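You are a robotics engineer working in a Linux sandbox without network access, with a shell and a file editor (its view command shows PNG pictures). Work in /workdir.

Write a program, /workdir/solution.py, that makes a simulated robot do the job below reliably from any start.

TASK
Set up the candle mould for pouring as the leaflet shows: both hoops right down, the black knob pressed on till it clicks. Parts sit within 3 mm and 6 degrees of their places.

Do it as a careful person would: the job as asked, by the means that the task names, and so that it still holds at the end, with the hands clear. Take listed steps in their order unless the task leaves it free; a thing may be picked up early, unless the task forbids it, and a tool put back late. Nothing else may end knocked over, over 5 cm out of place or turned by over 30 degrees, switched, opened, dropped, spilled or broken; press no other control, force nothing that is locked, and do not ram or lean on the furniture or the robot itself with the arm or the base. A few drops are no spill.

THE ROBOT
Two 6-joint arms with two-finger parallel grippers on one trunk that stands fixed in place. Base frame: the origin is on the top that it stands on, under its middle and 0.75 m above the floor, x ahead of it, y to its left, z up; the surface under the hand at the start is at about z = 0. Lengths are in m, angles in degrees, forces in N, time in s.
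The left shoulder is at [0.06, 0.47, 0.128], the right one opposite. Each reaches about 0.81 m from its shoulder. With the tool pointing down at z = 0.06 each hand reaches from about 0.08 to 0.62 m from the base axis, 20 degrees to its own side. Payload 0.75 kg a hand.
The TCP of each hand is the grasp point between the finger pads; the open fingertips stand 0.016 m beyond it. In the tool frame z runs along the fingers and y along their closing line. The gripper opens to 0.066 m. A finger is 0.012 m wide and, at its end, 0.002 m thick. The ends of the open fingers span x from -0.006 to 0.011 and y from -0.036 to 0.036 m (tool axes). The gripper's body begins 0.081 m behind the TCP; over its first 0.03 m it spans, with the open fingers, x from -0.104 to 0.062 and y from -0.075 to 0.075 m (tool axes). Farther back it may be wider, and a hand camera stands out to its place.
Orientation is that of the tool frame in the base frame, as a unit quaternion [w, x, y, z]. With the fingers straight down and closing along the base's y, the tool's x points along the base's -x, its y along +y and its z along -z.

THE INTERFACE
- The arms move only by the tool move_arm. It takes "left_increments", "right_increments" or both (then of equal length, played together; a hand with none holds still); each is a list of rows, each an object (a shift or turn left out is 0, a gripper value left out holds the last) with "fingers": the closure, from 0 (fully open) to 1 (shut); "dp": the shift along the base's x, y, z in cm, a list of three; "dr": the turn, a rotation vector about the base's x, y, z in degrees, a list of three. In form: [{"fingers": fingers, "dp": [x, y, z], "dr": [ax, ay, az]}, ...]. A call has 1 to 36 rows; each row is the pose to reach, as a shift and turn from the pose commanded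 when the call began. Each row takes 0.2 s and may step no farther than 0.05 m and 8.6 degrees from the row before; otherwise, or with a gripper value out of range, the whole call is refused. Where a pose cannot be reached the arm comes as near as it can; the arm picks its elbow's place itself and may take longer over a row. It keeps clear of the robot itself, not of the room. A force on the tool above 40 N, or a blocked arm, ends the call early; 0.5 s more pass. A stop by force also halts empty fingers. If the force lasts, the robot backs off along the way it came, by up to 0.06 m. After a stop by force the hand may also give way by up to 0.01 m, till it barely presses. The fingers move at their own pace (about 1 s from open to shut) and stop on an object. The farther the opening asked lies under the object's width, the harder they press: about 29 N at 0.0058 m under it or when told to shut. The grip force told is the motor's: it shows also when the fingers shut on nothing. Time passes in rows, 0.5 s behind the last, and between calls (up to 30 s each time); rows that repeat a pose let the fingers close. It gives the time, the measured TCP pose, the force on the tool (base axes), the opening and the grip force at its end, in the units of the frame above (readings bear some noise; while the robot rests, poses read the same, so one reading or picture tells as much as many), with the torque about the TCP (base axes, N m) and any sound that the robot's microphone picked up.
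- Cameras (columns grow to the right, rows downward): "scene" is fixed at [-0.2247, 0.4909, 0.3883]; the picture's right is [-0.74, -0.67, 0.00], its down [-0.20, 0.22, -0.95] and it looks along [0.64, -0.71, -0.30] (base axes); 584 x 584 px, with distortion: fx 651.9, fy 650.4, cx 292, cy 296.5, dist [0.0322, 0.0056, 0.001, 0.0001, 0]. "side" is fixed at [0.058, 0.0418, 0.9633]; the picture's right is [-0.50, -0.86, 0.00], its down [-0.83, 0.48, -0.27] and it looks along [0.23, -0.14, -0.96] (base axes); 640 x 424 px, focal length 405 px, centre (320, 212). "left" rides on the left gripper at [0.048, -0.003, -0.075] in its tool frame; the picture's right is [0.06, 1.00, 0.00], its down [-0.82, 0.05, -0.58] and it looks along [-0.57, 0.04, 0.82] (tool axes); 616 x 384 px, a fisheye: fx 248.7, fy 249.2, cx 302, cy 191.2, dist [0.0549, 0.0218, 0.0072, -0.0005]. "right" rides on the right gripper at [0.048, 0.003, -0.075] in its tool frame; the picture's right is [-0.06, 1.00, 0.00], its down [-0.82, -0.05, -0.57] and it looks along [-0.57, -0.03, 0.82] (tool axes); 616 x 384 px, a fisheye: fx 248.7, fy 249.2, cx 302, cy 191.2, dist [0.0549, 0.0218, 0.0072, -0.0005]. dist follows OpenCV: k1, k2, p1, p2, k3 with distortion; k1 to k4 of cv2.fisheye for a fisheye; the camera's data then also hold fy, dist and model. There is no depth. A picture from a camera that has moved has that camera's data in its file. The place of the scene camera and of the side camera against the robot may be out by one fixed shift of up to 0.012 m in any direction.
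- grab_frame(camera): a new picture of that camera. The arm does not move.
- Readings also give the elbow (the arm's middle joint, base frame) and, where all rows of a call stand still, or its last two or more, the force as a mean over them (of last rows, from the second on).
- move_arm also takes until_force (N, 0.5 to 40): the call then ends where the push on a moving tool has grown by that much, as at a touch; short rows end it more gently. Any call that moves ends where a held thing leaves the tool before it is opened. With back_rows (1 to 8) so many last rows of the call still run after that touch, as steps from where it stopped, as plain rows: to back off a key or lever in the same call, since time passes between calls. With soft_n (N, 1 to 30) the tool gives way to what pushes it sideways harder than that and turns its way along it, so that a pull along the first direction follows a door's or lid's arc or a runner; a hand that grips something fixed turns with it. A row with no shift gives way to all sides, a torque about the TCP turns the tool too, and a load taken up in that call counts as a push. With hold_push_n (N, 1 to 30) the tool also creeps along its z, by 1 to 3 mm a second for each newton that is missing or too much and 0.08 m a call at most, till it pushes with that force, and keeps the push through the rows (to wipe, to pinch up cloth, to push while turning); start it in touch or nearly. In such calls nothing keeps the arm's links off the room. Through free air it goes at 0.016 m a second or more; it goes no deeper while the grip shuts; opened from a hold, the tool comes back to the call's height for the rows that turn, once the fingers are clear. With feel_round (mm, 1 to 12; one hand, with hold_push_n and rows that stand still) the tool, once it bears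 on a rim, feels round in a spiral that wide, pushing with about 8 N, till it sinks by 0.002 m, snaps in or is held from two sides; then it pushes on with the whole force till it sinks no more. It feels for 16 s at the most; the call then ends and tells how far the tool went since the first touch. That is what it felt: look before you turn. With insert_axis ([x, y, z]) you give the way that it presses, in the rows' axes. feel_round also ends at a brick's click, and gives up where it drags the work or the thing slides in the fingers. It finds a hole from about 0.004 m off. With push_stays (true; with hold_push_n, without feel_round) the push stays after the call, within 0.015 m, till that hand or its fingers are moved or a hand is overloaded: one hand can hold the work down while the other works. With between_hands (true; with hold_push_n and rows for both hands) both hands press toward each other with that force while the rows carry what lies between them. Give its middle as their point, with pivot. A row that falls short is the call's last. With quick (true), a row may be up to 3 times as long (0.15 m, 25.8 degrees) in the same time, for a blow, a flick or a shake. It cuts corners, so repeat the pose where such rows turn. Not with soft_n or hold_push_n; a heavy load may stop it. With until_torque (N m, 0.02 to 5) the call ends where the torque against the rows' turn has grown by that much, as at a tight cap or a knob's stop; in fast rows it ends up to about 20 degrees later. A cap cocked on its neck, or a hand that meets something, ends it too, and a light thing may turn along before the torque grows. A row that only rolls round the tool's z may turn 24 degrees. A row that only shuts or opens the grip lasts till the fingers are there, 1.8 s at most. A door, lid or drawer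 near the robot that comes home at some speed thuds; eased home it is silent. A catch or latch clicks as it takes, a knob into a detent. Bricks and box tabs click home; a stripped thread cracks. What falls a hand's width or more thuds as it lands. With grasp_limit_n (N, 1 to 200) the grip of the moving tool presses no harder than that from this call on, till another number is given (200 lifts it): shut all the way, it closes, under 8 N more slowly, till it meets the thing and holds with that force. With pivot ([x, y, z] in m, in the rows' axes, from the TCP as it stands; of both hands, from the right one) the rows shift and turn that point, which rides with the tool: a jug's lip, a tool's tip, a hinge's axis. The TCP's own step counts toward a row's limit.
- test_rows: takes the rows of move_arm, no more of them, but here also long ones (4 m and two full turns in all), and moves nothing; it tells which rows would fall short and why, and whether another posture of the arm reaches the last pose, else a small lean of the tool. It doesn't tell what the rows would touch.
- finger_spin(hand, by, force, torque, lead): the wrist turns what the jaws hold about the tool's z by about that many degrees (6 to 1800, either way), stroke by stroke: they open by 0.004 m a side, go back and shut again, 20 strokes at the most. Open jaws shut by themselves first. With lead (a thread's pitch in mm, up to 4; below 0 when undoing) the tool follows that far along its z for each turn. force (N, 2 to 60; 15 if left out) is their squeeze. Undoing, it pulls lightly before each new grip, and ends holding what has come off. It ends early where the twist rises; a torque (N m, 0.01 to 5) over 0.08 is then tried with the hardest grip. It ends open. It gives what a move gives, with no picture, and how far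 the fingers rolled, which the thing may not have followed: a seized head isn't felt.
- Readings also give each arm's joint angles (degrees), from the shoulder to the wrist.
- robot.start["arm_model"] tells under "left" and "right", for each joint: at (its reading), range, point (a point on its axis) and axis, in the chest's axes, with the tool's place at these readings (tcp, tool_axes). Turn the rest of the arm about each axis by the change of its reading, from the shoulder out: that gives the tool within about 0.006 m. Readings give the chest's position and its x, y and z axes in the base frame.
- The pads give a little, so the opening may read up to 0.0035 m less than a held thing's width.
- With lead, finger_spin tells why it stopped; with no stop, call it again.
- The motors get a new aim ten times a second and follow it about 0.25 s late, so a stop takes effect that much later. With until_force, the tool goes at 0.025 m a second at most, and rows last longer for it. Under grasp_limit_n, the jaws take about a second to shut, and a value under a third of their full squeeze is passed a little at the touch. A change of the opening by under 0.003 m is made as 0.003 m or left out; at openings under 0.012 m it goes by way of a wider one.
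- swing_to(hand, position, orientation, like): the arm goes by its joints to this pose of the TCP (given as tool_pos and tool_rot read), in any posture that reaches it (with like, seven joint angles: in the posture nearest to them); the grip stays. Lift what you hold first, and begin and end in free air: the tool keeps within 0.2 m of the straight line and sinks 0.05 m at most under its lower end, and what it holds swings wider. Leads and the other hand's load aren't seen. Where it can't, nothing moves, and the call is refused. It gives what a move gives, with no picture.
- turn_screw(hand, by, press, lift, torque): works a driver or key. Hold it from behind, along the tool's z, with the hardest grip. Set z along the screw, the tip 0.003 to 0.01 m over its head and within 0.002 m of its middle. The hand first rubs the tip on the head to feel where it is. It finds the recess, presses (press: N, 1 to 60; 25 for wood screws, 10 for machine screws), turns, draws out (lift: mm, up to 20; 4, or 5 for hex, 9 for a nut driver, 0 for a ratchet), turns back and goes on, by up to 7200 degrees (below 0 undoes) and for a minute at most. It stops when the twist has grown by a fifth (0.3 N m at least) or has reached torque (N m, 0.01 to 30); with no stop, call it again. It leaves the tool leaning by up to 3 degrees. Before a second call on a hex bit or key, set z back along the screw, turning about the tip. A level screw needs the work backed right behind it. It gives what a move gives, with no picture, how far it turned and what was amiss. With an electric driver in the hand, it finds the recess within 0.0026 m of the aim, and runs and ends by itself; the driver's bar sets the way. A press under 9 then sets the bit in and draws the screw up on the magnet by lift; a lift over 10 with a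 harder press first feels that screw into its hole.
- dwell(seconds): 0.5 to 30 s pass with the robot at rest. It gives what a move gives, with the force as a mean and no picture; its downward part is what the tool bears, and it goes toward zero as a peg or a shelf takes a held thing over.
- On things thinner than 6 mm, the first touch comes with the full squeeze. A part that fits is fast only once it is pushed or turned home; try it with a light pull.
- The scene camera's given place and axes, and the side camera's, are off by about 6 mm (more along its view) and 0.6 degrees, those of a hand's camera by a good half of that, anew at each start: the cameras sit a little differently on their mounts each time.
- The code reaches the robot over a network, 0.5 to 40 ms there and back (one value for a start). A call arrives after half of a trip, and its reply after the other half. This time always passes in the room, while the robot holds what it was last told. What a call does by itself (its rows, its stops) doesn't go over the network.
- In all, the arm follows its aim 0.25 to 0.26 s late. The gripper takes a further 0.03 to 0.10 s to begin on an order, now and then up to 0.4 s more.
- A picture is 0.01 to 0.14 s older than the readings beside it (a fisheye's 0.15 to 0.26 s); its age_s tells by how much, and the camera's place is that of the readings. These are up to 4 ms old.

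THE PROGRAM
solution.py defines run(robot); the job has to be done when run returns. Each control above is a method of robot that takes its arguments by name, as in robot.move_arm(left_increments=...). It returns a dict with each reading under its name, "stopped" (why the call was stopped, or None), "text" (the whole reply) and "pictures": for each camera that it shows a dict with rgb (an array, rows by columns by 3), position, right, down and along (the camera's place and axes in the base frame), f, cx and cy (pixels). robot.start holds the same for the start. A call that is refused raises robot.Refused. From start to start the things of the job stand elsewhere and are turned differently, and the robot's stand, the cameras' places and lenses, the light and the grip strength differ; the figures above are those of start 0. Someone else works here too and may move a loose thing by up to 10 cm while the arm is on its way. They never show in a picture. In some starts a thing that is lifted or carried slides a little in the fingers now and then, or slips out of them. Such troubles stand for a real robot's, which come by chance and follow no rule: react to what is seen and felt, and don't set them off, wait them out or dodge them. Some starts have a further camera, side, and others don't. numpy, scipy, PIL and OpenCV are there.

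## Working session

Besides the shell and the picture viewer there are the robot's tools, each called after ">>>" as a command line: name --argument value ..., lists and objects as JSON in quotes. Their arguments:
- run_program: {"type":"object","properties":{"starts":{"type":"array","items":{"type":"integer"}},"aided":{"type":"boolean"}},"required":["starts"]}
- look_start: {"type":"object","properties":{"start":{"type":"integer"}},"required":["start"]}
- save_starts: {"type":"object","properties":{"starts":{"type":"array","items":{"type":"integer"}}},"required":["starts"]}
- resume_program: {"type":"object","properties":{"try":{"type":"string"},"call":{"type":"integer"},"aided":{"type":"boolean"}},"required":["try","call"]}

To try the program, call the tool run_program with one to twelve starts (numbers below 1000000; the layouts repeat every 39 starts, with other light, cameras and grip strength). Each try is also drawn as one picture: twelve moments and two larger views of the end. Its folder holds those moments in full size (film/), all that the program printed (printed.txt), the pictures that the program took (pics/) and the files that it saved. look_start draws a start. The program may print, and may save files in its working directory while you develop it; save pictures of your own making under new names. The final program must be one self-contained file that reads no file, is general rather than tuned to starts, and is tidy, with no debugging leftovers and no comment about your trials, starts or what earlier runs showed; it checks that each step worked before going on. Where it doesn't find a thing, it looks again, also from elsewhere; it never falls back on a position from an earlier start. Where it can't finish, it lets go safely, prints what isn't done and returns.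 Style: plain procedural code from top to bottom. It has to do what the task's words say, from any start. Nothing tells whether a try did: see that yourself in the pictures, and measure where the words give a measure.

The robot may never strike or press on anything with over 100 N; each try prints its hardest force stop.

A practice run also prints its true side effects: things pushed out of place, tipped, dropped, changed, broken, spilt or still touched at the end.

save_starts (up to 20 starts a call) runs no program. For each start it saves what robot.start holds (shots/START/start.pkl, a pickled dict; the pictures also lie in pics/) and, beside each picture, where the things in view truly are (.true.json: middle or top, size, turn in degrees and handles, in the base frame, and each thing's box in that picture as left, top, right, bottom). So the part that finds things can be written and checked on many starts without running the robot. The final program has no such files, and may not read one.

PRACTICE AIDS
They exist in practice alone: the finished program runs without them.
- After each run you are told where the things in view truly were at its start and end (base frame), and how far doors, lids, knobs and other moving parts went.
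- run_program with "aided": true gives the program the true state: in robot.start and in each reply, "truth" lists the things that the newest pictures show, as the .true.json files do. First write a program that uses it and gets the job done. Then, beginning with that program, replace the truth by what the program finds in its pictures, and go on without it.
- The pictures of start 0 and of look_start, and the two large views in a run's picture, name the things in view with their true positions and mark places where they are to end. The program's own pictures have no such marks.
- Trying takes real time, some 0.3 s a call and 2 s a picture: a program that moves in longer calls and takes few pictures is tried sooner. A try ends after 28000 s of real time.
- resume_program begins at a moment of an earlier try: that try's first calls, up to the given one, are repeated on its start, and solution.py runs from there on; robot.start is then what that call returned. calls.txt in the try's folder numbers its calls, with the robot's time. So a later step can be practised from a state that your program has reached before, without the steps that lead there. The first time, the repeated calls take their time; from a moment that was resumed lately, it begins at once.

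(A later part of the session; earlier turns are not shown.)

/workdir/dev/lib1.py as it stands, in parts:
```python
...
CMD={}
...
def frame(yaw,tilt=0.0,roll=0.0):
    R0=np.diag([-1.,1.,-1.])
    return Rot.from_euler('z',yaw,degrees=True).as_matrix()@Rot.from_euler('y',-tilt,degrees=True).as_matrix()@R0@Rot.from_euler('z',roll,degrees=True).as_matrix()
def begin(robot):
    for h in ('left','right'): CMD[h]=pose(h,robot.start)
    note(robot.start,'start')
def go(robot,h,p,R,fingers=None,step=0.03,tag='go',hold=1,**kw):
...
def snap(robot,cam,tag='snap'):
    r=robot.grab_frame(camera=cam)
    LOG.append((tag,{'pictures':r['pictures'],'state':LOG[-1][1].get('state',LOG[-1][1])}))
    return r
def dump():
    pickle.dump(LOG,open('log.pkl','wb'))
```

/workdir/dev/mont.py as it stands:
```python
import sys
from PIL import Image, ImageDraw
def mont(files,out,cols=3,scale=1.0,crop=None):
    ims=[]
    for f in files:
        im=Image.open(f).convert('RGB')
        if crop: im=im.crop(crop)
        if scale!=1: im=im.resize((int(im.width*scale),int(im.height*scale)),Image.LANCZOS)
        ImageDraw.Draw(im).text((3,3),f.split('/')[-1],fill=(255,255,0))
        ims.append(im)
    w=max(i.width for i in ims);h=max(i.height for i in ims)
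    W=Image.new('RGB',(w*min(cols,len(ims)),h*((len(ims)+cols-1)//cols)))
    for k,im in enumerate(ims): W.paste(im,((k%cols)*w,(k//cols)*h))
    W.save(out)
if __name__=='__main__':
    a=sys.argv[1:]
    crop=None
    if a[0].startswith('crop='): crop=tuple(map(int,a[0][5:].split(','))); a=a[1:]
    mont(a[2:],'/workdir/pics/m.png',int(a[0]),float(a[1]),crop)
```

```bash
cd /workdir && cat > dev/kin.py <<'E'
import numpy as np
from scipy.spatial.transform import Rotation as Rot
def rx(a): c,s=np.cos(a),np.sin(a); return np.array([[1,0,0],[0,c,-s],[0,s,c]])
def ry(a): c,s=np.cos(a),np.sin(a); return np.array([[c,0,s],[0,1,0],[-s,0,c]])
def rz(a): c,s=np.cos(a),np.sin(a); return np.array([[c,-s,0],[s,c,0],[0,0,1]])
SH={'left':np.array([0.06,0.47,0.128]),'right':np.array([0.06,-0.47,0.128])}
SG={'left':np.array([-1,1,1,-1,1,-1.]),'right':np.ones(6)}
UP=np.array([0.05955,0,0.3]); FORE=0.3; HAND=0.1997
TOOL=np.array([[0,0,1.],[0,1,0],[-1,0,0]])
def fk(h,q,full=False):
    R1=rz(q[0]); R2=R1@ry(q[1]); e=SH[h]+R2@UP
    R3=R2@ry(q[2]-np.pi/2); w=e+R3[:,0]*FORE
    R4=R3@rx(q[3]); R5=R4@ry(q[4]); R6=R5@rx(q[5])
    p=w+R6[:,0]*HAND
    if full:
        ax=[np.array([0,0,1.]),R1[:,1],R2[:,1],R3[:,0],R4[:,1],R5[:,0]]
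        pt=[SH[h],SH[h],e,w,w,w]
        J=np.array([np.r_[np.cross(a,p-o),a] for a,o in zip(ax,pt)]).T
        return p,R6@TOOL,J,e,w
    return p,R6@TOOL
def ik(h,p,R):
    w=p-R[:,2]*HAND-SH[h]
    q1=np.arctan2(w[1],w[0]); r=np.hypot(w[0],w[1]); d=np.hypot(r,w[2]); L=np.linalg.norm(UP)
    if d>L+FORE: return None
    a=np.arccos((L*L+d*d-FORE**2)/(2*L*d)); b=np.arccos((L*L+FORE**2-d*d)/(2*L*FORE))
    el=np.arctan2(w[2],r)+a
    q2=np.pi/2-el-np.arctan2(UP[0],UP[2])
    q3=np.pi/2-q2-(el-(np.pi-b))
    M=(rz(q1)@ry(q2+q3-np.pi/2)).T@R@TOOL.T
    q5=np.arccos(np.clip(M[0,0],-1,1)); q4=np.arctan2(M[1,0],-M[2,0]); q6=np.arctan2(M[0,1],M[0,2])
    return np.array([q1,q2,q3,q4,q5,q6])
def qread(h,r): return np.radians(np.delete(r[h+'_joint angles'],2))*SG[h]
def pose(h,r):
    q=r[h+'_tool_rot']
    return np.array(r[h+'_tool_pos'],float),Rot.from_quat([q[1],q[2],q[3],q[0]]).as_matrix()
E
cat > dev/an1.py <<'E'
import sys,pickle; sys.path.insert(0,'/workdir/dev')
from kin import *
np.set_printoptions(precision=2,suppress=True,linewidth=200)
L=pickle.load(open('runs/005_start0/log.pkl','rb'))
E=[]
for tag,r in L:
    if 't' not in r: continue
    for h in ('left','right'):
        p,R=pose(h,r); q=qread(h,r); pf,Rf=fk(h,q)
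        E.append(np.r_[(pf-p)*1e3,Rot.from_matrix(Rf@R.T).as_rotvec(degrees=True),np.degrees(ik(h,p,R)-q)])
E=np.array(E); print(E.mean(0),E.std(0),sep='\n')
for tag,r in L:
    if 't' not in r or not tag.startswith(('hy0','hy2','dwell')): continue
    h='right'; p,R=pose(h,r); q=ik(h,p,R); pc,Rc=r['cmd'][h]; qc=ik(h,pc,Rc)
    J=fk(h,q,True)[2]
    print(tag,(pc-[.365,-.115,.22])*1e3,(p-[.365,-.115,.22])*1e3,np.degrees(qc-q),J.T@np.r_[r[h+'_contact_force'],r[h+'_wrist_torque']])
E
python3 dev/an1.py
```

```text
[-0.01 -0.06  0.04 -0.03  0.02  0.02 -0.   -0.01  0.02  0.   -0.03  0.02]
[0.21 0.2  0.27 0.06 0.05 0.06 0.05 0.05 0.07 0.05 0.07 0.06]
hy0 [1. 0. 0.] [-0.7 -1.4 -2.5] [-0.02  0.3  -0.96 -0.05  0.3  -0.36] [0.14 1.43 3.28 0.13 2.08 0.07]
hy0 [2. 0. 0.] [-0.2 -1.  -3. ] [-0.12  0.19 -0.88 -0.    0.18 -0.46] [0.08 1.02 3.1  0.09 2.16 0.08]
hy0 [3. 0. 0.] [ 0.  -0.7 -3.2] [-0.22  0.27 -1.05 -0.    0.26 -0.45] [0.03 0.99 3.16 0.07 2.22 0.11]
hy0 [4. 0. 0.] [ 0.3 -0.5 -2.8] [-0.3   0.34 -1.08 -0.    0.23 -0.53] [0.27 1.01 2.84 0.2  1.95 0.05]
hy0 [5. 0. 0.] [ 1.6 -0.3 -3.1] [-0.29  0.27 -1.02 -0.    0.24 -0.37] [0.21 1.64 3.32 0.16 2.01 0.08]
hy0 [6. 0. 0.] [ 2.7 -0.1 -3.2] [-0.29  0.22 -0.97 -0.    0.23 -0.37] [0.26 1.25 3.15 0.19 2.09 0.07]
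hy0 [7. 0. 0.] [ 3.1 -0.1 -3.2] [-0.35  0.32 -1.13 -0.    0.29 -0.43] [0.36 1.19 3.33 0.2  2.31 0.07]
hy0 [8. 0. 0.] [ 4.8  0.3 -3.3] [-0.29  0.27 -1.07 -0.05  0.44 -0.38] [0.02 1.61 3.69 0.05 2.37 0.05]
hy0 [7. 0. 0.] [ 4.9  0.4 -3.2] [-0.2   0.06 -0.72 -0.05  0.3  -0.29] [0.29 0.47 1.83 0.21 1.41 0.07]
hy0 [6. 0. 0.] [ 5.   0.4 -3.2] [-0.1  -0.12 -0.43 -0.05  0.19 -0.19] [ 0.04 -0.38 -0.15  0.04  0.15 -0.  ]
hy0 [5. 0. 0.] [ 5.2  0.7 -3.3] [-0.04 -0.28 -0.19  0.    0.21 -0.12] [ 0.48 -1.12 -1.6   0.22 -0.76 -0.02]
hy0 [4. 0. 0.] [ 5.2  0.7 -3.3] [ 0.05 -0.45  0.07  0.    0.12 -0.02] [-0.06 -0.94 -1.44  0.01 -0.76 -0.  ]
hy0 [3. 0. 0.] [ 5.1  0.7 -4.2] [ 0.16 -0.65  0.23 -0.05  0.07  0.07] [ 0.16 -0.77 -2.17  0.11 -1.48  0.02]
hy0 [2. 0. 0.] [ 4.5 -0.1 -6.2] [ 0.26 -0.73 -0.04 -0.05  0.15  0.18] [-0.16 -1.27 -2.72 -0.02 -1.69 -0.06]
hy0 [1. 0. 0.] [ 4.1 -0.5 -7.5] [ 0.35 -0.94  0.04 -0.05  0.03  0.26] [-0.51 -0.54 -2.75 -0.18 -2.11 -0.08]
hy0 [0. 0. 0.] [ 4.  -0.5 -7.5] [ 0.41 -0.99  0.12  0.    0.1   0.18] [-0.14 -0.99 -3.   -0.01 -2.14 -0.08]
hy0 [-1.  0.  0.] [ 2.5 -0.3 -9.4] [ 0.35 -1.12 -0.05 -0.    0.14  0.12] [-0.04 -0.66 -3.09  0.02 -2.37 -0.07]
hy0 [-2.  0.  0.] [ 1.5  0.7 -9.4] [ 0.27 -1.3   0.24 -0.01  0.04  0.04] [-0.12 -0.23 -2.7  -0.06 -2.26 -0.09]
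hy0 [-3.  0.  0.] [ 1.3  0.8 -9.5] [ 0.34 -1.45  0.44 -0.01 -0.02  0.01] [-0.2  -0.53 -3.05 -0.06 -2.39 -0.04]
hy0 [-4.  0.  0.] [-0.2  1.1 -9.5] [ 0.27 -1.42  0.4  -0.01 -0.    0.04] [ 0.3  -0.72 -3.12  0.12 -2.33 -0.08]
hy0 [-5.  0.  0.] [-1.1  0.8 -9.9] [ 0.31 -1.37  0.24 -0.01  0.1  -0.03] [-0.27 -0.57 -3.21 -0.1  -2.48 -0.08]
hy0 [-6.  0.  0.] [-2.   0.1 -9.3] [ 0.37 -1.27  0.19 -0.01  0.05  0.04] [ 0.17 -0.63 -3.2   0.09 -2.44 -0.08]
hy0 [-7.  0.  0.] [-3.6  0.8 -9.7] [ 0.26 -1.29  0.15 -0.01  0.12  0.03] [ 0.29 -0.15 -2.84  0.13 -2.37 -0.05]
hy0 [-8.  0.  0.] [-4.1  0.5 -9. ] [ 0.34 -1.33  0.34 -0.02 -0.04  0.  ] [-0.63 -0.57 -3.09 -0.29 -2.4  -0.08]
hy0 [-7.  0.  0.] [-4.4  0.6 -9. ] [ 0.2  -1.14  0.05 -0.02  0.07 -0.13] [-0.07 -0.32 -1.28  0.04 -0.95 -0.02]
hy0 [-6.  0.  0.] [-4.5  0.5 -8.9] [ 0.11 -0.96 -0.22 -0.02  0.15 -0.12] [ 0.2   0.85  0.67  0.14  0.03 -0.01]
hy0 [-5.  0.  0.] [-5.1  0.4 -8.8] [-0.03 -0.69 -0.61 -0.02  0.28 -0.26] [0.21 1.3  1.56 0.1  0.59 0.02]
hy0 [-4.  0.  0.] [-5.1  0.4 -7.6] [-0.13 -0.56 -0.58 -0.02  0.12 -0.36] [0.16 1.31 2.31 0.13 1.26 0.04]
hy0 [-3.  0.  0.] [-4.5  0.6 -5.9] [-0.23 -0.41 -0.5   0.09  0.09 -0.44] [0.75 1.37 2.06 0.34 1.04 0.06]
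hy0 [-2.  0.  0.] [-4.5  0.6 -5.8] [-0.32 -0.25 -0.72  0.09  0.15 -0.54] [0.5  1.51 2.93 0.25 1.8  0.04]
hy0 [-1.  0.  0.] [-3.9  0.6 -4.3] [-0.29 -0.05 -0.75 -0.06  0.19 -0.38] [0.38 0.93 2.84 0.24 1.96 0.08]
hy0 [0. 0. 0.] [-3.2  0.5 -3.8] [-0.34  0.09 -0.87 -0.01  0.27 -0.41] [0.49 1.65 3.38 0.27 2.04 0.08]
hy2 [0. 0. 1.] [ 0.2 -3.  -2.8] [ 0.24  0.29 -1.19  0.05  0.49  0.02] [-0.31  1.38  3.43 -0.16  2.21 -0.06]
hy2 [0. 0. 2.] [-0.1 -2.8 -2.3] [ 0.22  0.23 -1.19 -0.    0.45 -0.01] [-0.06  1.04  3.07 -0.02  2.12 -0.07]
hy2 [0. 0. 3.] [ 0.3 -2.3 -1.3] [ 0.21  0.08 -0.95 -0.    0.36 -0.01] [-0.05  1.    3.07 -0.04  2.13 -0.07]
hy2 [0. 0. 4.] [ 0.6 -2.   0.5] [ 0.19  0.04 -0.74  0.05  0.29 -0.03] [-0.41  1.42  3.43 -0.12  2.25 -0.03]
hy2 [0. 0. 5.] [ 0.7 -1.7  2.2] [ 0.18 -0.05 -0.46  0.05  0.1  -0.04] [ 0.09  0.97  3.02  0.01  2.13 -0.08]
hy2 [0. 0. 6.] [ 0.7 -1.4  2.7] [ 0.16 -0.09 -0.5   0.05  0.18 -0.06] [-0.08  0.89  3.03 -0.02  2.19 -0.03]
hy2 [0. 0. 7.] [ 0.6 -1.5  3.1] [ 0.15 -0.03 -0.71  0.05  0.33 -0.07] [-0.07  1.15  2.38 -0.05  1.45 -0.07]
hy2 [0. 0. 8.] [ 0.  -2.2  3.6] [ 0.13  0.09 -0.99  0.1   0.34 -0.04] [-0.15  1.31  2.97 -0.05  1.91 -0.04]
hy2 [0. 0. 7.] [ 0.  -2.1  3.7] [ 0.13  0.03 -0.68  0.1   0.09 -0.04] [-0.6   1.23  2.96 -0.27  1.99 -0.05]
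hy2 [0. 0. 6.] [ 0.7 -1.1  3.8] [ 0.15 -0.05 -0.35 -0.    0.14 -0.07] [-0.27  0.02  0.65 -0.15  0.65 -0.1 ]
hy2 [0. 0. 5.] [ 0.8 -1.   3.8] [ 0.15 -0.12 -0.04 -0.   -0.09 -0.07] [ 0.14 -0.27  0.7   0.08  0.86 -0.01]
hy2 [0. 0. 4.] [ 1.4 -0.5  3.5] [ 0.19 -0.21  0.23 -0.05 -0.12 -0.04] [ 0.37 -0.72 -0.42  0.19  0.11 -0.04]
hy2 [0. 0. 3.] [1.8 0.  3. ] [ 0.14 -0.2   0.32  0.05 -0.02 -0.08] [-0.1  -0.92 -1.26 -0.03 -0.57 -0.01]
hy2 [0. 0. 2.] [1.9 0.2 1.9] [ 0.14 -0.25  0.38  0.05 -0.02 -0.08] [-0.08 -1.01 -1.39 -0.01 -0.62 -0.01]
hy2 [0. 0. 1.] [ 1.6 -0.2 -1.3] [ 0.16 -0.37  0.14 -0.   -0.03 -0.06] [ 0.21 -1.11 -2.09  0.13 -1.23 -0.03]
hy2 [0. 0. 0.] [ 1.6 -0.2 -1.4] [ 0.16 -0.4   0.36 -0.   -0.22 -0.06] [-0.28 -0.51 -0.73 -0.12 -0.32  0.01]
hy2 [ 0.  0. -1.] [ 1.8  0.2 -2.6] [ 0.15 -0.28  0.13  0.    0.15 -0.08] [-0.51 -0.87 -1.86 -0.22 -1.12 -0.06]
hy2 [ 0.  0. -2.] [ 1.9  0.3 -3.4] [ 0.17 -0.41  0.37 -0.05 -0.07 -0.06] [ 0.22 -1.02 -1.75  0.06 -0.94 -0.06]
hy2 [ 0.  0. -3.] [ 1.8  0.5 -4.7] [ 0.15 -0.42  0.33 -0.05 -0.02 -0.08] [-0.46 -1.17 -1.82 -0.22 -0.92 -0.05]
hy2 [ 0.  0. -4.] [ 1.9  0.1 -6.6] [ 0.17 -0.47  0.24 -0.   -0.03 -0.06] [ 0.   -0.61 -1.71  0.05 -1.13 -0.01]
hy2 [ 0.  0. -5.] [ 1.8  0.4 -8.1] [ 0.14 -0.5   0.19 -0.    0.06 -0.09] [-0.55 -0.87 -1.93 -0.22 -1.17 -0.04]
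hy2 [ 0.  0. -6.] [ 1.8  0.4 -8.5] [ 0.14 -0.51  0.33 -0.   -0.07 -0.09] [-0.09 -0.94 -2.16 -0.07 -1.33 -0.09]
hy2 [ 0.  0. -7.] [  1.6   0.4 -10.7] [ 0.1  -0.58  0.21  0.05 -0.03 -0.13] [-0.18 -1.19 -2.3  -0.08 -1.3  -0.03]
hy2 [ 0.  0. -8.] [  1.7   0.6 -10.7] [ 0.07 -0.57  0.38  0.1  -0.12 -0.11] [ 0.   -1.38 -1.97  0.   -0.92 -0.01]
hy2 [ 0.  0. -7.] [  1.7   0.6 -10.8] [ 0.07 -0.55  0.13  0.1   0.11 -0.11] [-0.46 -1.02 -2.04 -0.2  -1.23 -0.02]
hy2 [ 0.  0. -6.] [  1.6   0.6 -10.9] [ 0.06 -0.51 -0.15  0.1   0.34 -0.12] [ 0.27 -1.17 -1.98  0.09 -1.09 -0.06]
hy2 [ 0.  0. -5.] [  1.1  -0.1 -10.8] [ 0.09 -0.58 -0.21  0.05  0.12 -0.13] [ 0.07  0.38 -0.08  0.05 -0.36 -0.05]
hy2 [ 0.  0. -4.] [  0.6  -0.6 -10.7] [ 0.11 -0.47 -0.56 -0.    0.25 -0.12] [-0.48  1.14  1.27 -0.2   0.45 -0.06]
hy2 [ 0.  0. -3.] [  0.1  -1.4 -10.3] [ 0.1  -0.35 -0.85  0.05  0.28 -0.12] [-0.02  1.41  2.54  0.02  1.41 -0.05]
hy2 [ 0.  0. -2.] [  0.1  -1.4 -10.1] [ 0.1  -0.33 -1.04  0.05  0.45 -0.12] [ 0.1   1.33  2.13 -0.    1.08 -0.03]
hy2 [ 0.  0. -1.] [-0.5 -1.6 -9.6] [ 0.11 -0.35 -1.11 -0.06  0.33 -0.13] [-0.3   1.53  2.22 -0.13  1.05 -0.  ]
hy2 [0. 0. 0.] [-0.1 -1.4 -6.6] [ 0.08 -0.32 -0.77  0.05  0.17 -0.14] [-0.22  1.57  2.41 -0.09  1.22 -0.05]
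dwell [0. 0. 0.] [ 0.3 -0.8 -5.6] [ 0.07 -0.31 -0.6   0.05  0.24 -0.15] [ 0.15  0.84  1.84  0.08  1.15 -0.04]
```

```bash
cd /workdir && cat > dev/cam.py <<'E'
import numpy as np, cv2
def camof(p):
    return dict(R=np.array([p['right'],p['down'],p['along']],float).T,p=np.array(p['position'],float),f=p['f'],fy=p.get('fy',p['f']),cx=p['cx'],cy=p['cy'],dist=np.array(p.get('dist',np.zeros(5)),float),model=p.get('model','radial'),rgb=p['rgb'])
def proj(c,X,R=None,p=None):
    R=c['R'] if R is None else R; p=c['p'] if p is None else p
    Y=(np.asarray(X)-p)@R; k=c['dist']
    if c['model']=='fisheye':
        r=np.hypot(Y[...,0],Y[...,1])+1e-12; t=np.arctan2(r,Y[...,2]); t2=np.minimum(t,1.5)**2
        s=t*(1+t2*(k[0]+t2*(k[1]+t2*(k[2]+t2*k[3]))))/r
        u,v=Y[...,0]*s,Y[...,1]*s
    else:
        z=np.maximum(Y[...,2],1e-6); x,y=Y[...,0]/z,Y[...,1]/z; r2=x*x+y*y
        s=1+r2*(k[0]+r2*(k[1]+r2*k[4]))
        u=x*s+2*k[2]*x*y+k[3]*(r2+2*x*x); v=y*s+k[2]*(r2+2*y*y)+2*k[3]*x*y
    return np.stack([u*c['f']+c['cx'],v*c['fy']+c['cy']],-1)
def rays(c,uv):
    uv=np.asarray(uv,float); x=(uv[...,0]-c['cx'])/c['f']; y=(uv[...,1]-c['cy'])/c['fy']; k=c['dist']
    d=np.hypot(x,y)+1e-12; t=d.copy()
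    if c['model']=='fisheye':
        for _ in range(12):
            t2=t*t; t=0.5*t+0.5*d/(1+t2*(k[0]+t2*(k[1]+t2*(k[2]+t2*k[3]))))
        return np.stack([x/d*np.sin(t),y/d*np.sin(t),np.cos(t)],-1)
    for _ in range(6): t=d/(1+t*t*(k[0]+t*t*k[1]))
    r=np.stack([x/d*t,y/d*t,np.ones_like(t)],-1)
    return r/np.linalg.norm(r,axis=-1,keepdims=True)
E
python3 - <<'E'
import sys,pickle; sys.path.insert(0,'/workdir/dev')
from cam import *
from PIL import Image
s=pickle.load(open('shots/3/start.pkl','rb')); c=camof(s['pictures']['side'])
b=np.array([.315,-.115])
X,Y=np.meshgrid(np.arange(.22,-.18,-.0005),np.arange(.42,-.42,-.0005),indexing='ij')
uv=proj(c,np.stack([X+b[0],Y+b[1],X*0+.012],-1)).astype(np.float32)
im=cv2.remap(c['rgb'],uv[...,0],uv[...,1],cv2.INTER_CUBIC)
for x in np.arange(-150,201,50): cv2.line(im,(0,(220-x)*2),(20,(220-x)*2),(255,255,0)); cv2.putText(im,str(x),(22,(220-x)*2+4),0,.4,(255,255,0))
for y in np.arange(-400,401,50): cv2.line(im,((420-y)*2,0),((420-y)*2,20),(255,255,0)); cv2.putText(im,str(y),((420-y)*2-10,32),0,.4,(255,255,0))
Image.fromarray(im).save('pics/m.png')
E
cp pics/m.png pics/m2.png; python3 dev/mont.py 3 1 $(ls runs/005_start0/pics/*_right.png | sed -n '15p;17p;20p') $(ls runs/005_start0/pics/*_left.png | sed -n '3p;5p;8p')
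```

```text
(no output)
```

View /workdir/pics/m2.png

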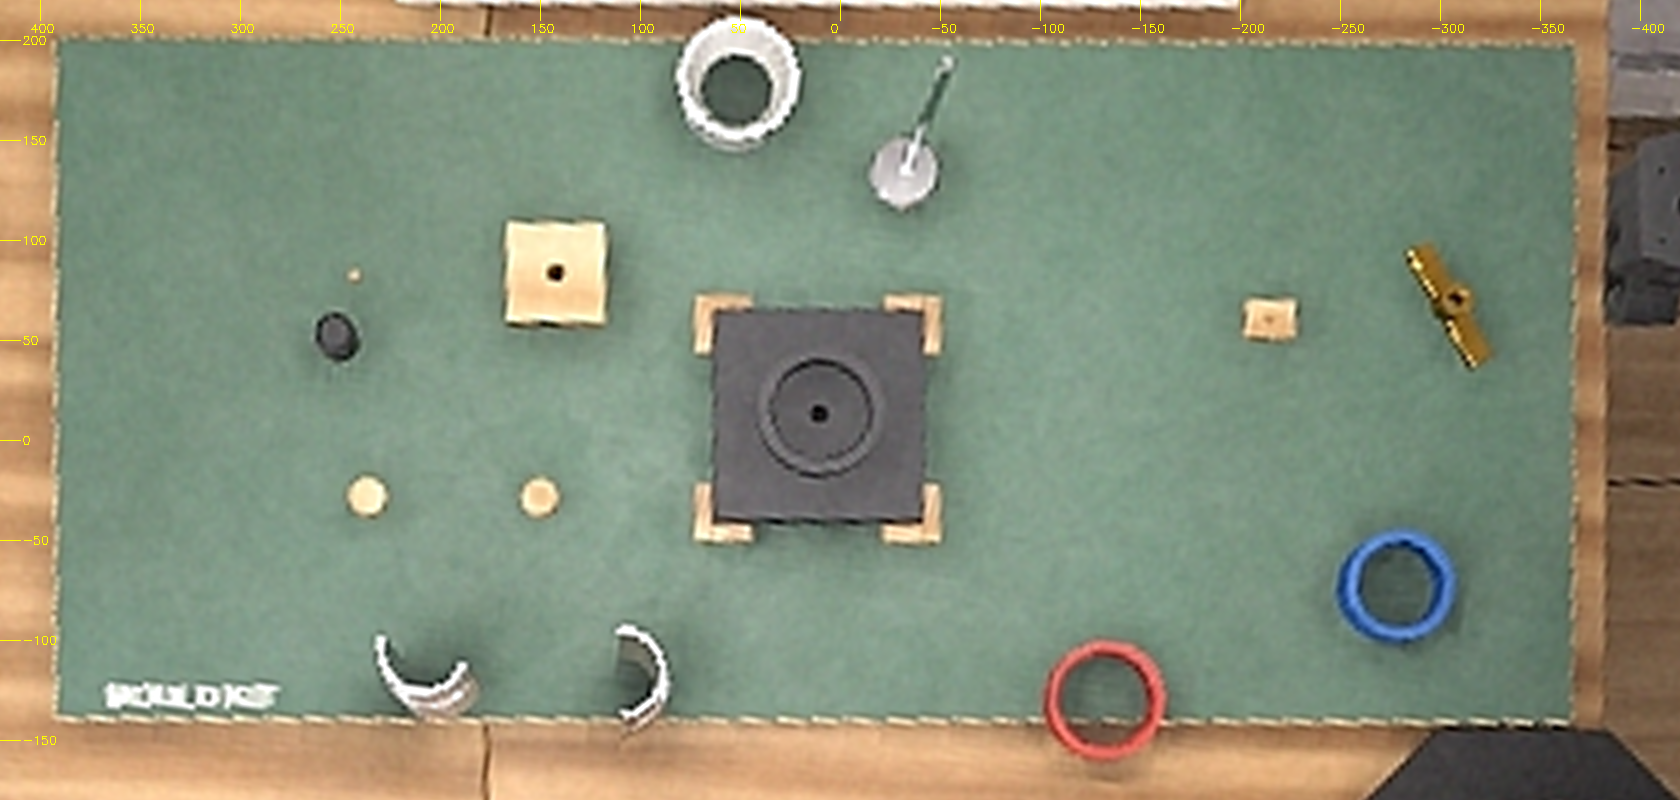

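View /workdir/pics/m.png

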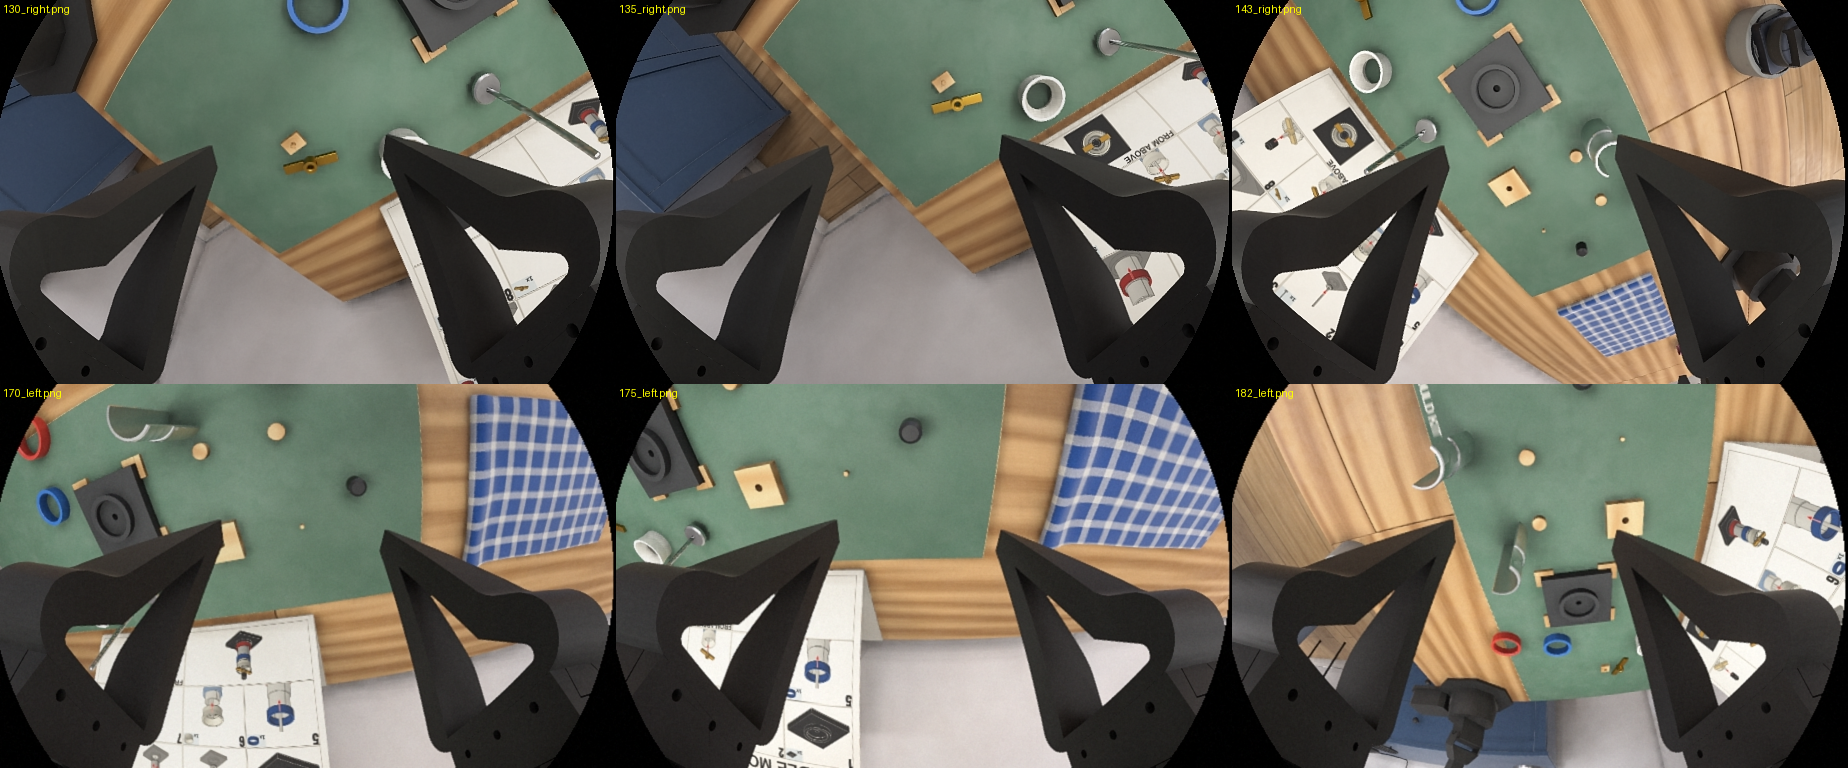

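```bash
cd /workdir && cat dev/lib1.py > solution.py; cat >> solution.py <<'E'
def look(robot,h,T,yaw,tilt,dist,z,tag):
    d=np.array([np.cos(np.radians(yaw)),np.sin(np.radians(yaw)),0])
    p=np.array([T[0],T[1],z])-d*dist
    go(robot,h,np.r_[CMD[h][0][:2],0.2],CMD[h][1])
    go(robot,h,np.r_[p[:2],0.2],frame(yaw,tilt))
    go(robot,h,p,frame(yaw,tilt),hold=2)
    snap(robot,h,tag)
def run(robot):
    begin(robot)
    go(robot,'left',[0.3,0.3,0.25],frame(-30))
    go(robot,'right',[0.33,-0.36,0.2],frame(0,-20))
    go(robot,'right',[0.52,-0.22,0.2],frame(0,35))
    for f in (0,0.25,0.5,0.75,1.0):
        go(robot,'right',*CMD['right'],fingers=f,hold=6)
        snap(robot,'right','fing')
    go(robot,'right',[0.40,-0.25,0.22],frame(0,20),fingers=0)
    look(robot,'right',(0.486,-0.127),75,45,0.035,0.05,'pin')
    go(robot,'right',CMD['right'][0]+[0,0,0.09],CMD['right'][1],hold=2); snap(robot,'right','pin')
    look(robot,'right',(0.448,-0.342),20,30,0.03,0.045,'bar')
    look(robot,'right',(0.365,-0.115),60,35,0.04,0.065,'base')
    look(robot,'right',(0.365,-0.115),50,-15,-0.01,0.075,'base')
    look(robot,'right',(0.319,-0.229),30,-15,0.0,0.05,'blue')
    look(robot,'right',(0.222,-0.214),60,-15,0.0,0.05,'red')
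    go(robot,'right',[0.25,-0.25,0.2],frame(40))
    look(robot,'left',(0.254,0.129),-50,40,0.045,0.09,'half')
    look(robot,'left',(0.254,0.129),-100,40,0.055,0.09,'half')
    look(robot,'left',(0.254,0.129),-50,-15,0.0,0.14,'half')
    look(robot,'left',(0.396,0.182),-45,40,0.02,0.045,'knob')
    look(robot,'left',(0.435,0.015),-45,30,0.04,0.06,'stand')
    go(robot,'left',np.r_[CMD['left'][0][:2],0.25],CMD['left'][1])
    go(robot,'left',[0.33,0.05,0.28],frame(-90,55))
    for yaw in (0,45,90,135):
        go(robot,'right',[0.33,-0.14,0.2],frame(yaw),hold=2)
        snap(robot,'left','hand')
    dump()
E
```

```text
(no output)
```

>>> run_program --starts '[0]'

```text
start 0: the program ran to its end; ended at 99 s after 71 calls; force stops 0; side effects: none; picture: runs/006_start0/film.png
truly, at the start (base frame, m): wick pin middle [0.486, -0.127, 0.087], turned 5.0 degrees; mould half middle [0.293, 0.003, 0.059], turned -43.0 degrees; mould half middle [0.254, 0.129, 0.059], turned -46.0 degrees; large hoop middle [0.222, -0.214, 0.017], turned 58.0 degrees; small hoop middle [0.319, -0.229, 0.017], turned 71.0 degrees; pouring collar middle [0.499, -0.246, 0.023], turned 115.0 degrees; centring bar middle [0.448, -0.342, 0.016], turned -111.0 degrees; wick knob middle [0.396, 0.182, 0.02], turned 13.0 degrees; mould base middle [0.365, -0.115, 0.022], turned -90.0 degrees; mould kit board middle [0.385, -0.115, 0.011], turned -90.0 degrees; mould leaflet middle [0.669, -0.105, 0.133], turned -91.0 degrees
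truly, at the end (base frame, m): wick pin middle [0.486, -0.127, 0.087], turned 5.0 degrees; mould half middle [0.293, 0.003, 0.059], turned -43.0 degrees; mould half middle [0.254, 0.129, 0.059], turned -46.0 degrees; large hoop middle [0.222, -0.214, 0.017], turned 58.0 degrees; small hoop middle [0.319, -0.229, 0.017], turned 71.0 degrees; pouring collar middle [0.499, -0.246, 0.023], turned 115.0 degrees; centring bar middle [0.448, -0.342, 0.016], turned -111.0 degrees; wick knob middle [0.396, 0.182, 0.02], turned 13.0 degrees; mould base middle [0.365, -0.115, 0.022], turned -90.0 degrees; mould kit board middle [0.385, -0.115, 0.011], turned -90.0 degrees; mould leaflet middle [0.669, -0.105, 0.133], turned -91.0 degrees
```

```bash
cd /workdir; ls runs/006_start0/pics/*.png | tail -21 | xargs -n1 basename | xargs;  python3 dev/mont.py 3 1 $(ls runs/006_start0/pics/*.png | sed -n '10,21p')
```

```text
006_right.png 008_right.png 011_right.png 013_right.png 015_right.png 022_right.png 024_right.png 029_right.png 034_right.png 039_right.png 044_right.png 049_right.png 055_left.png 060_left.png 065_left.png 070_left.png 075_left.png 080_left.png 083_left.png 085_left.png 087_left.png
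```

View /workdir/pics/m.png

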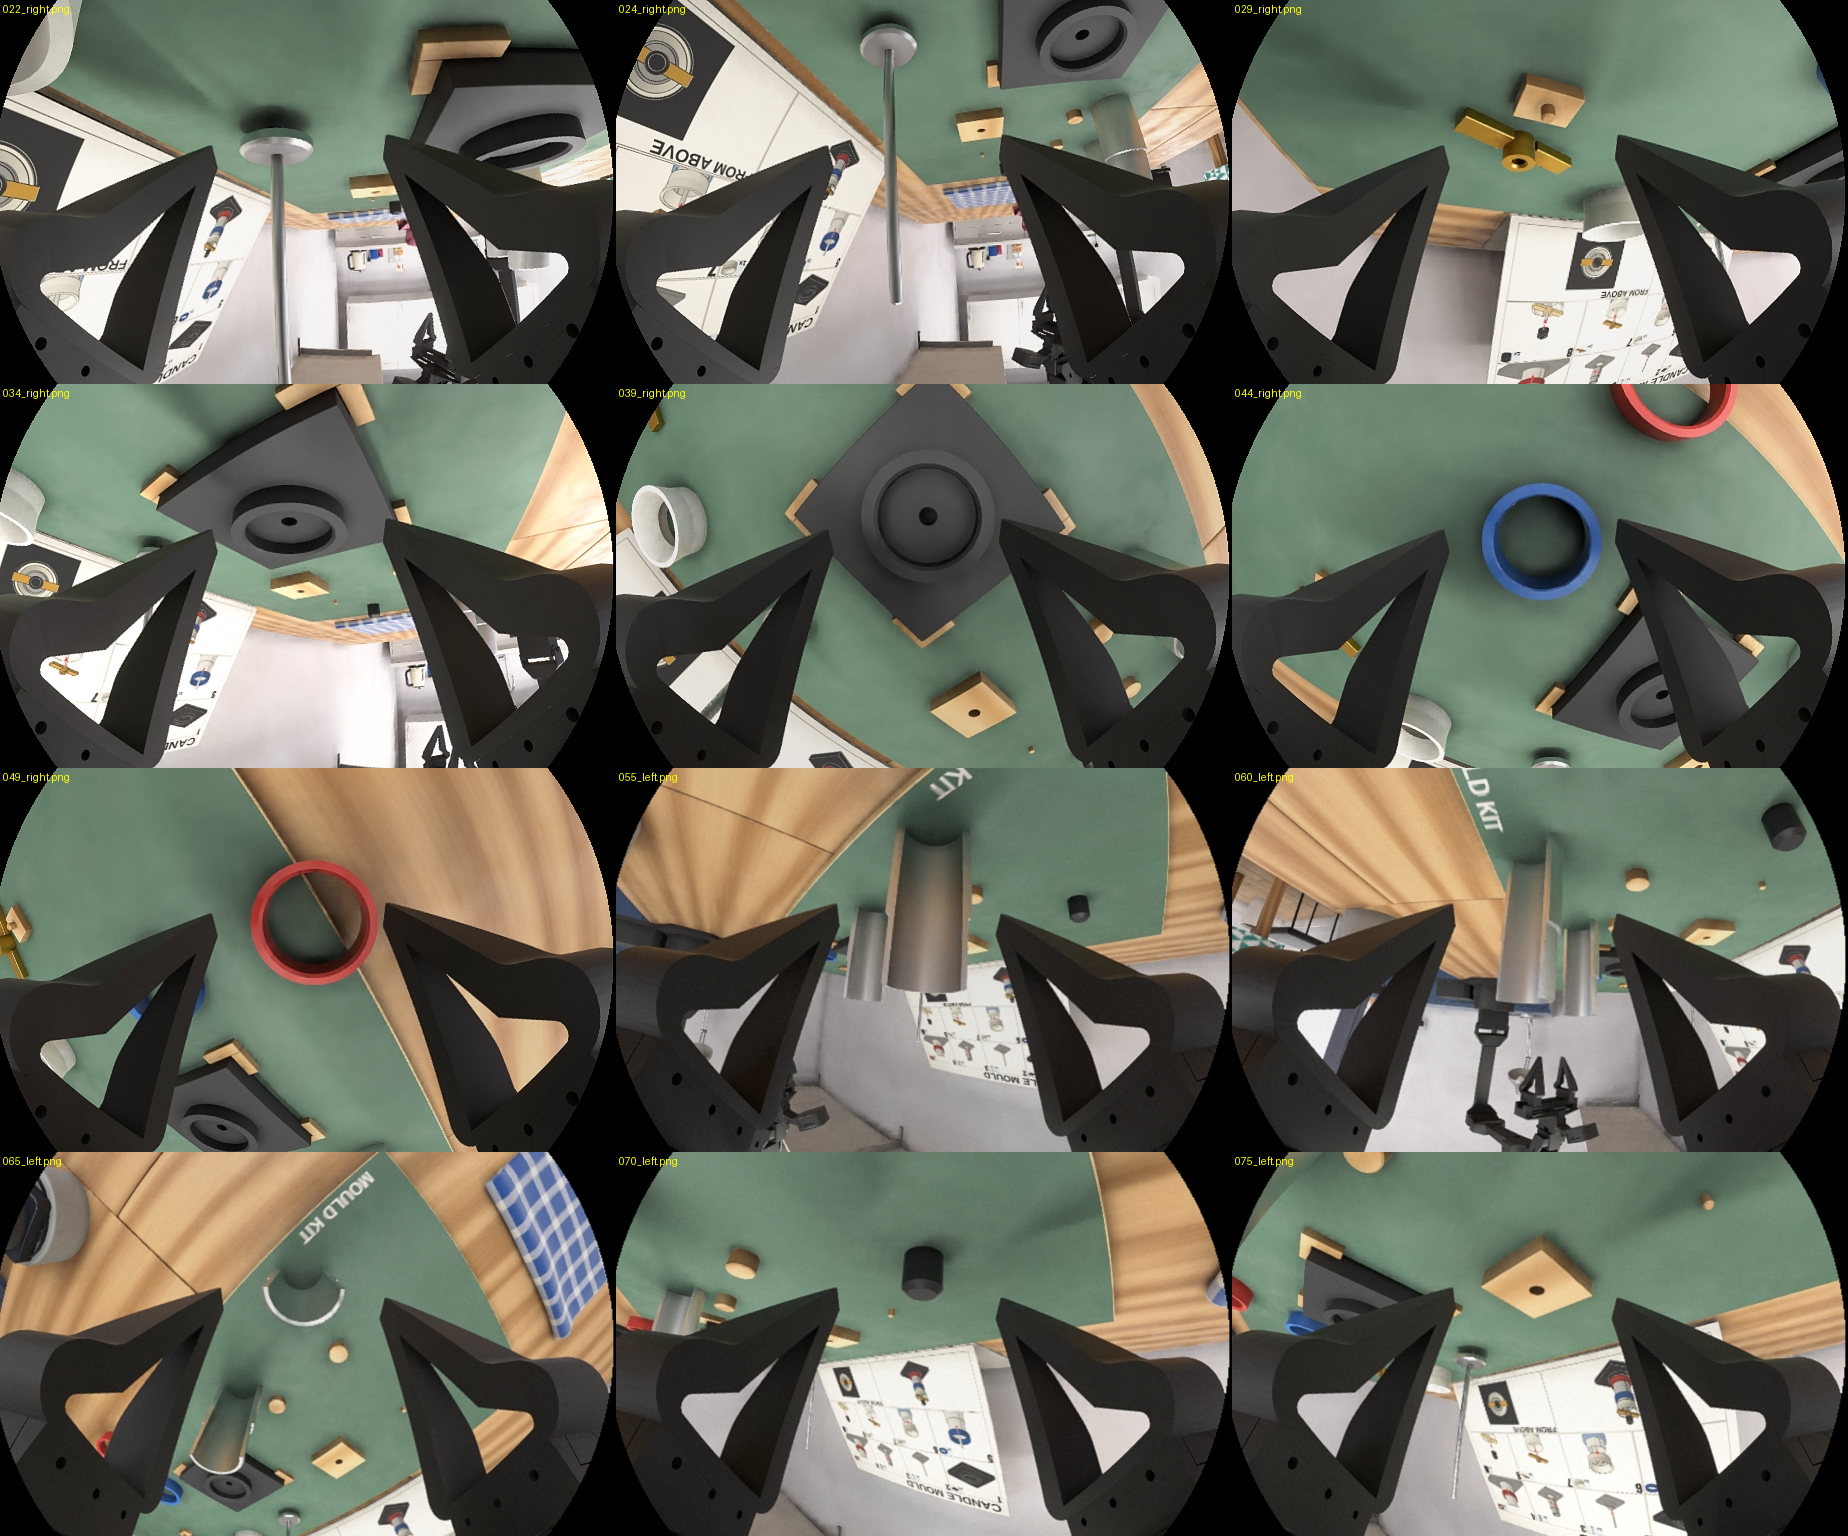

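```bash
cd /workdir; python3 dev/mont.py 3 1 runs/006_start0/pics/0{06,11,15}_right.png runs/006_start0/pics/0{80,85,87}_left.png
```

```text
(no output)
```

View /workdir/pics/m.png

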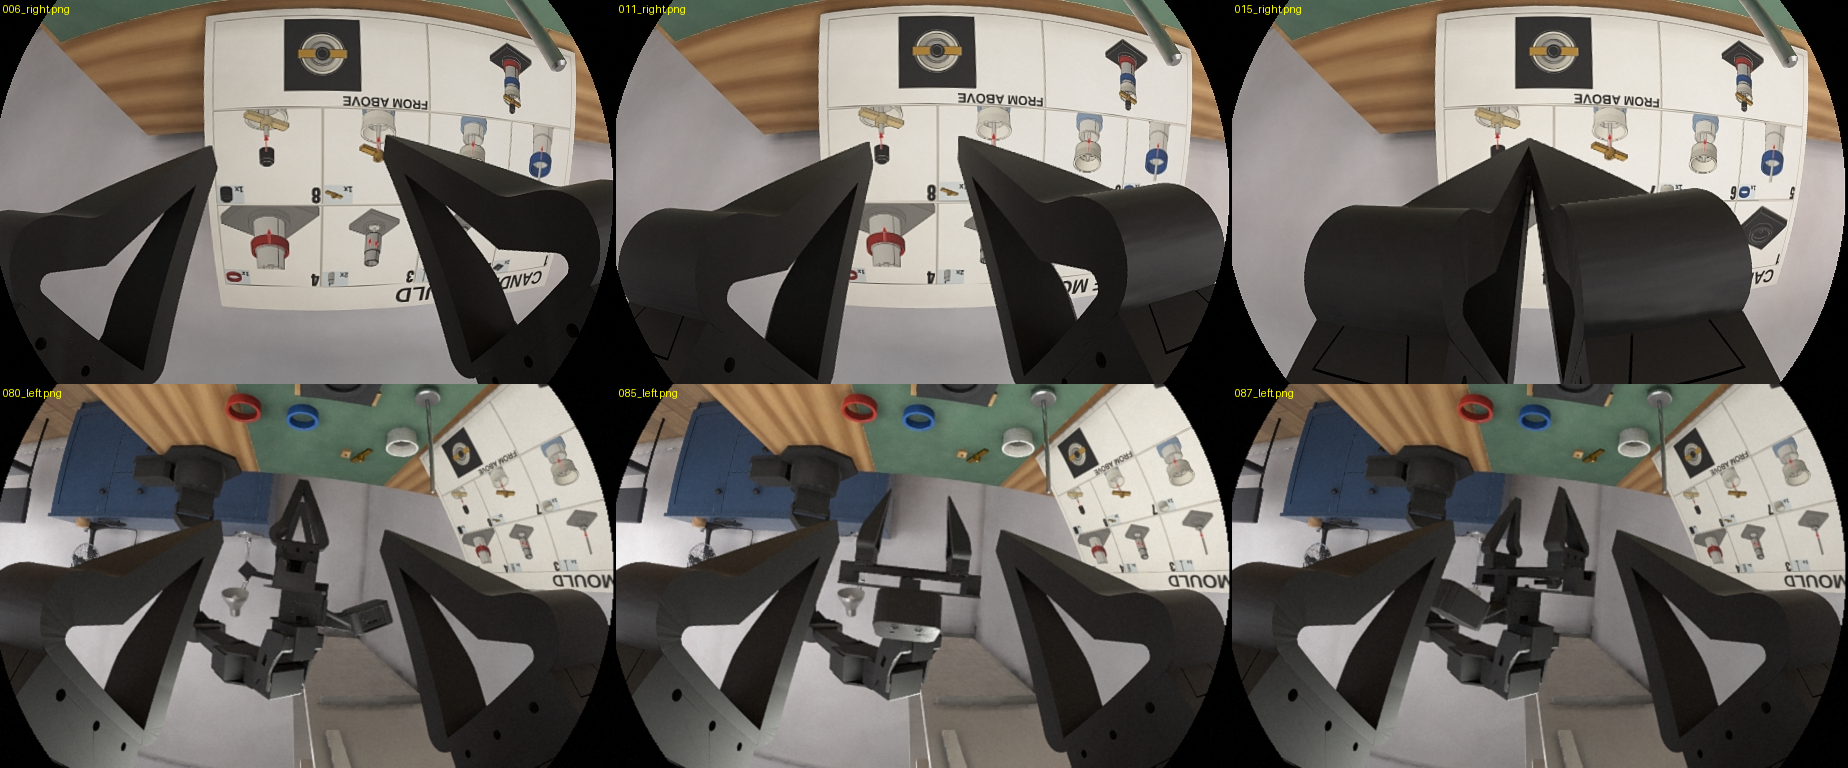

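```bash
cd /workdir; cat > dev/zoom.py <<'E'
import numpy as np, cv2
from PIL import Image
def zoom(rgb,box,s,gamma=1.0,grid=20):
    x0,y0,x1,y1=box
    im=(255*(rgb[y0:y1,x0:x1]/255.)**gamma).astype(np.uint8)
    im=cv2.resize(im,None,fx=s,fy=s,interpolation=cv2.INTER_CUBIC)
    if grid:
        for x in range(-(-x0//grid)*grid,x1,grid):
            u=int((x-x0+.5)*s); cv2.line(im,(u,0),(u,8),(255,255,0)); cv2.putText(im,str(x),(u-12,20),0,.4,(255,255,0))
        for y in range(-(-y0//grid)*grid,y1,grid):
            v=int((y-y0+.5)*s); cv2.line(im,(0,v),(8,v),(255,255,0)); cv2.putText(im,str(y),(10,v+4),0,.4,(255,255,0))
    return im
def tile(ims,cols,out='/workdir/pics/m.png'):
    w=max(i.shape[1] for i in ims);h=max(i.shape[0] for i in ims)
    W=np.zeros((h*((len(ims)+cols-1)//cols),w*min(cols,len(ims)),3),np.uint8)
    for k,im in enumerate(ims): W[(k//cols)*h:(k//cols)*h+im.shape[0],(k%cols)*w:(k%cols)*w+im.shape[1]]=im
    Image.fromarray(W).save(out)
E
python3 - <<'E'
import sys,pickle; sys.path.insert(0,'/workdir/dev')
from zoom import *
L=pickle.load(open('runs/006_start0/log.pkl','rb'))
F=[r for t,r in L if t=='fing']
print([r['state']['right_opening'] for r in F])
tile([zoom(F[0]['pictures']['right']['rgb'],(360,120,616,384),3.5,.5),zoom(F[2]['pictures']['right']['rgb'],(320,120,576,384),3.5,.5)],2)
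E
```

```text
[0.0661, 0.0502, 0.0331, 0.0171, 0.0]
```

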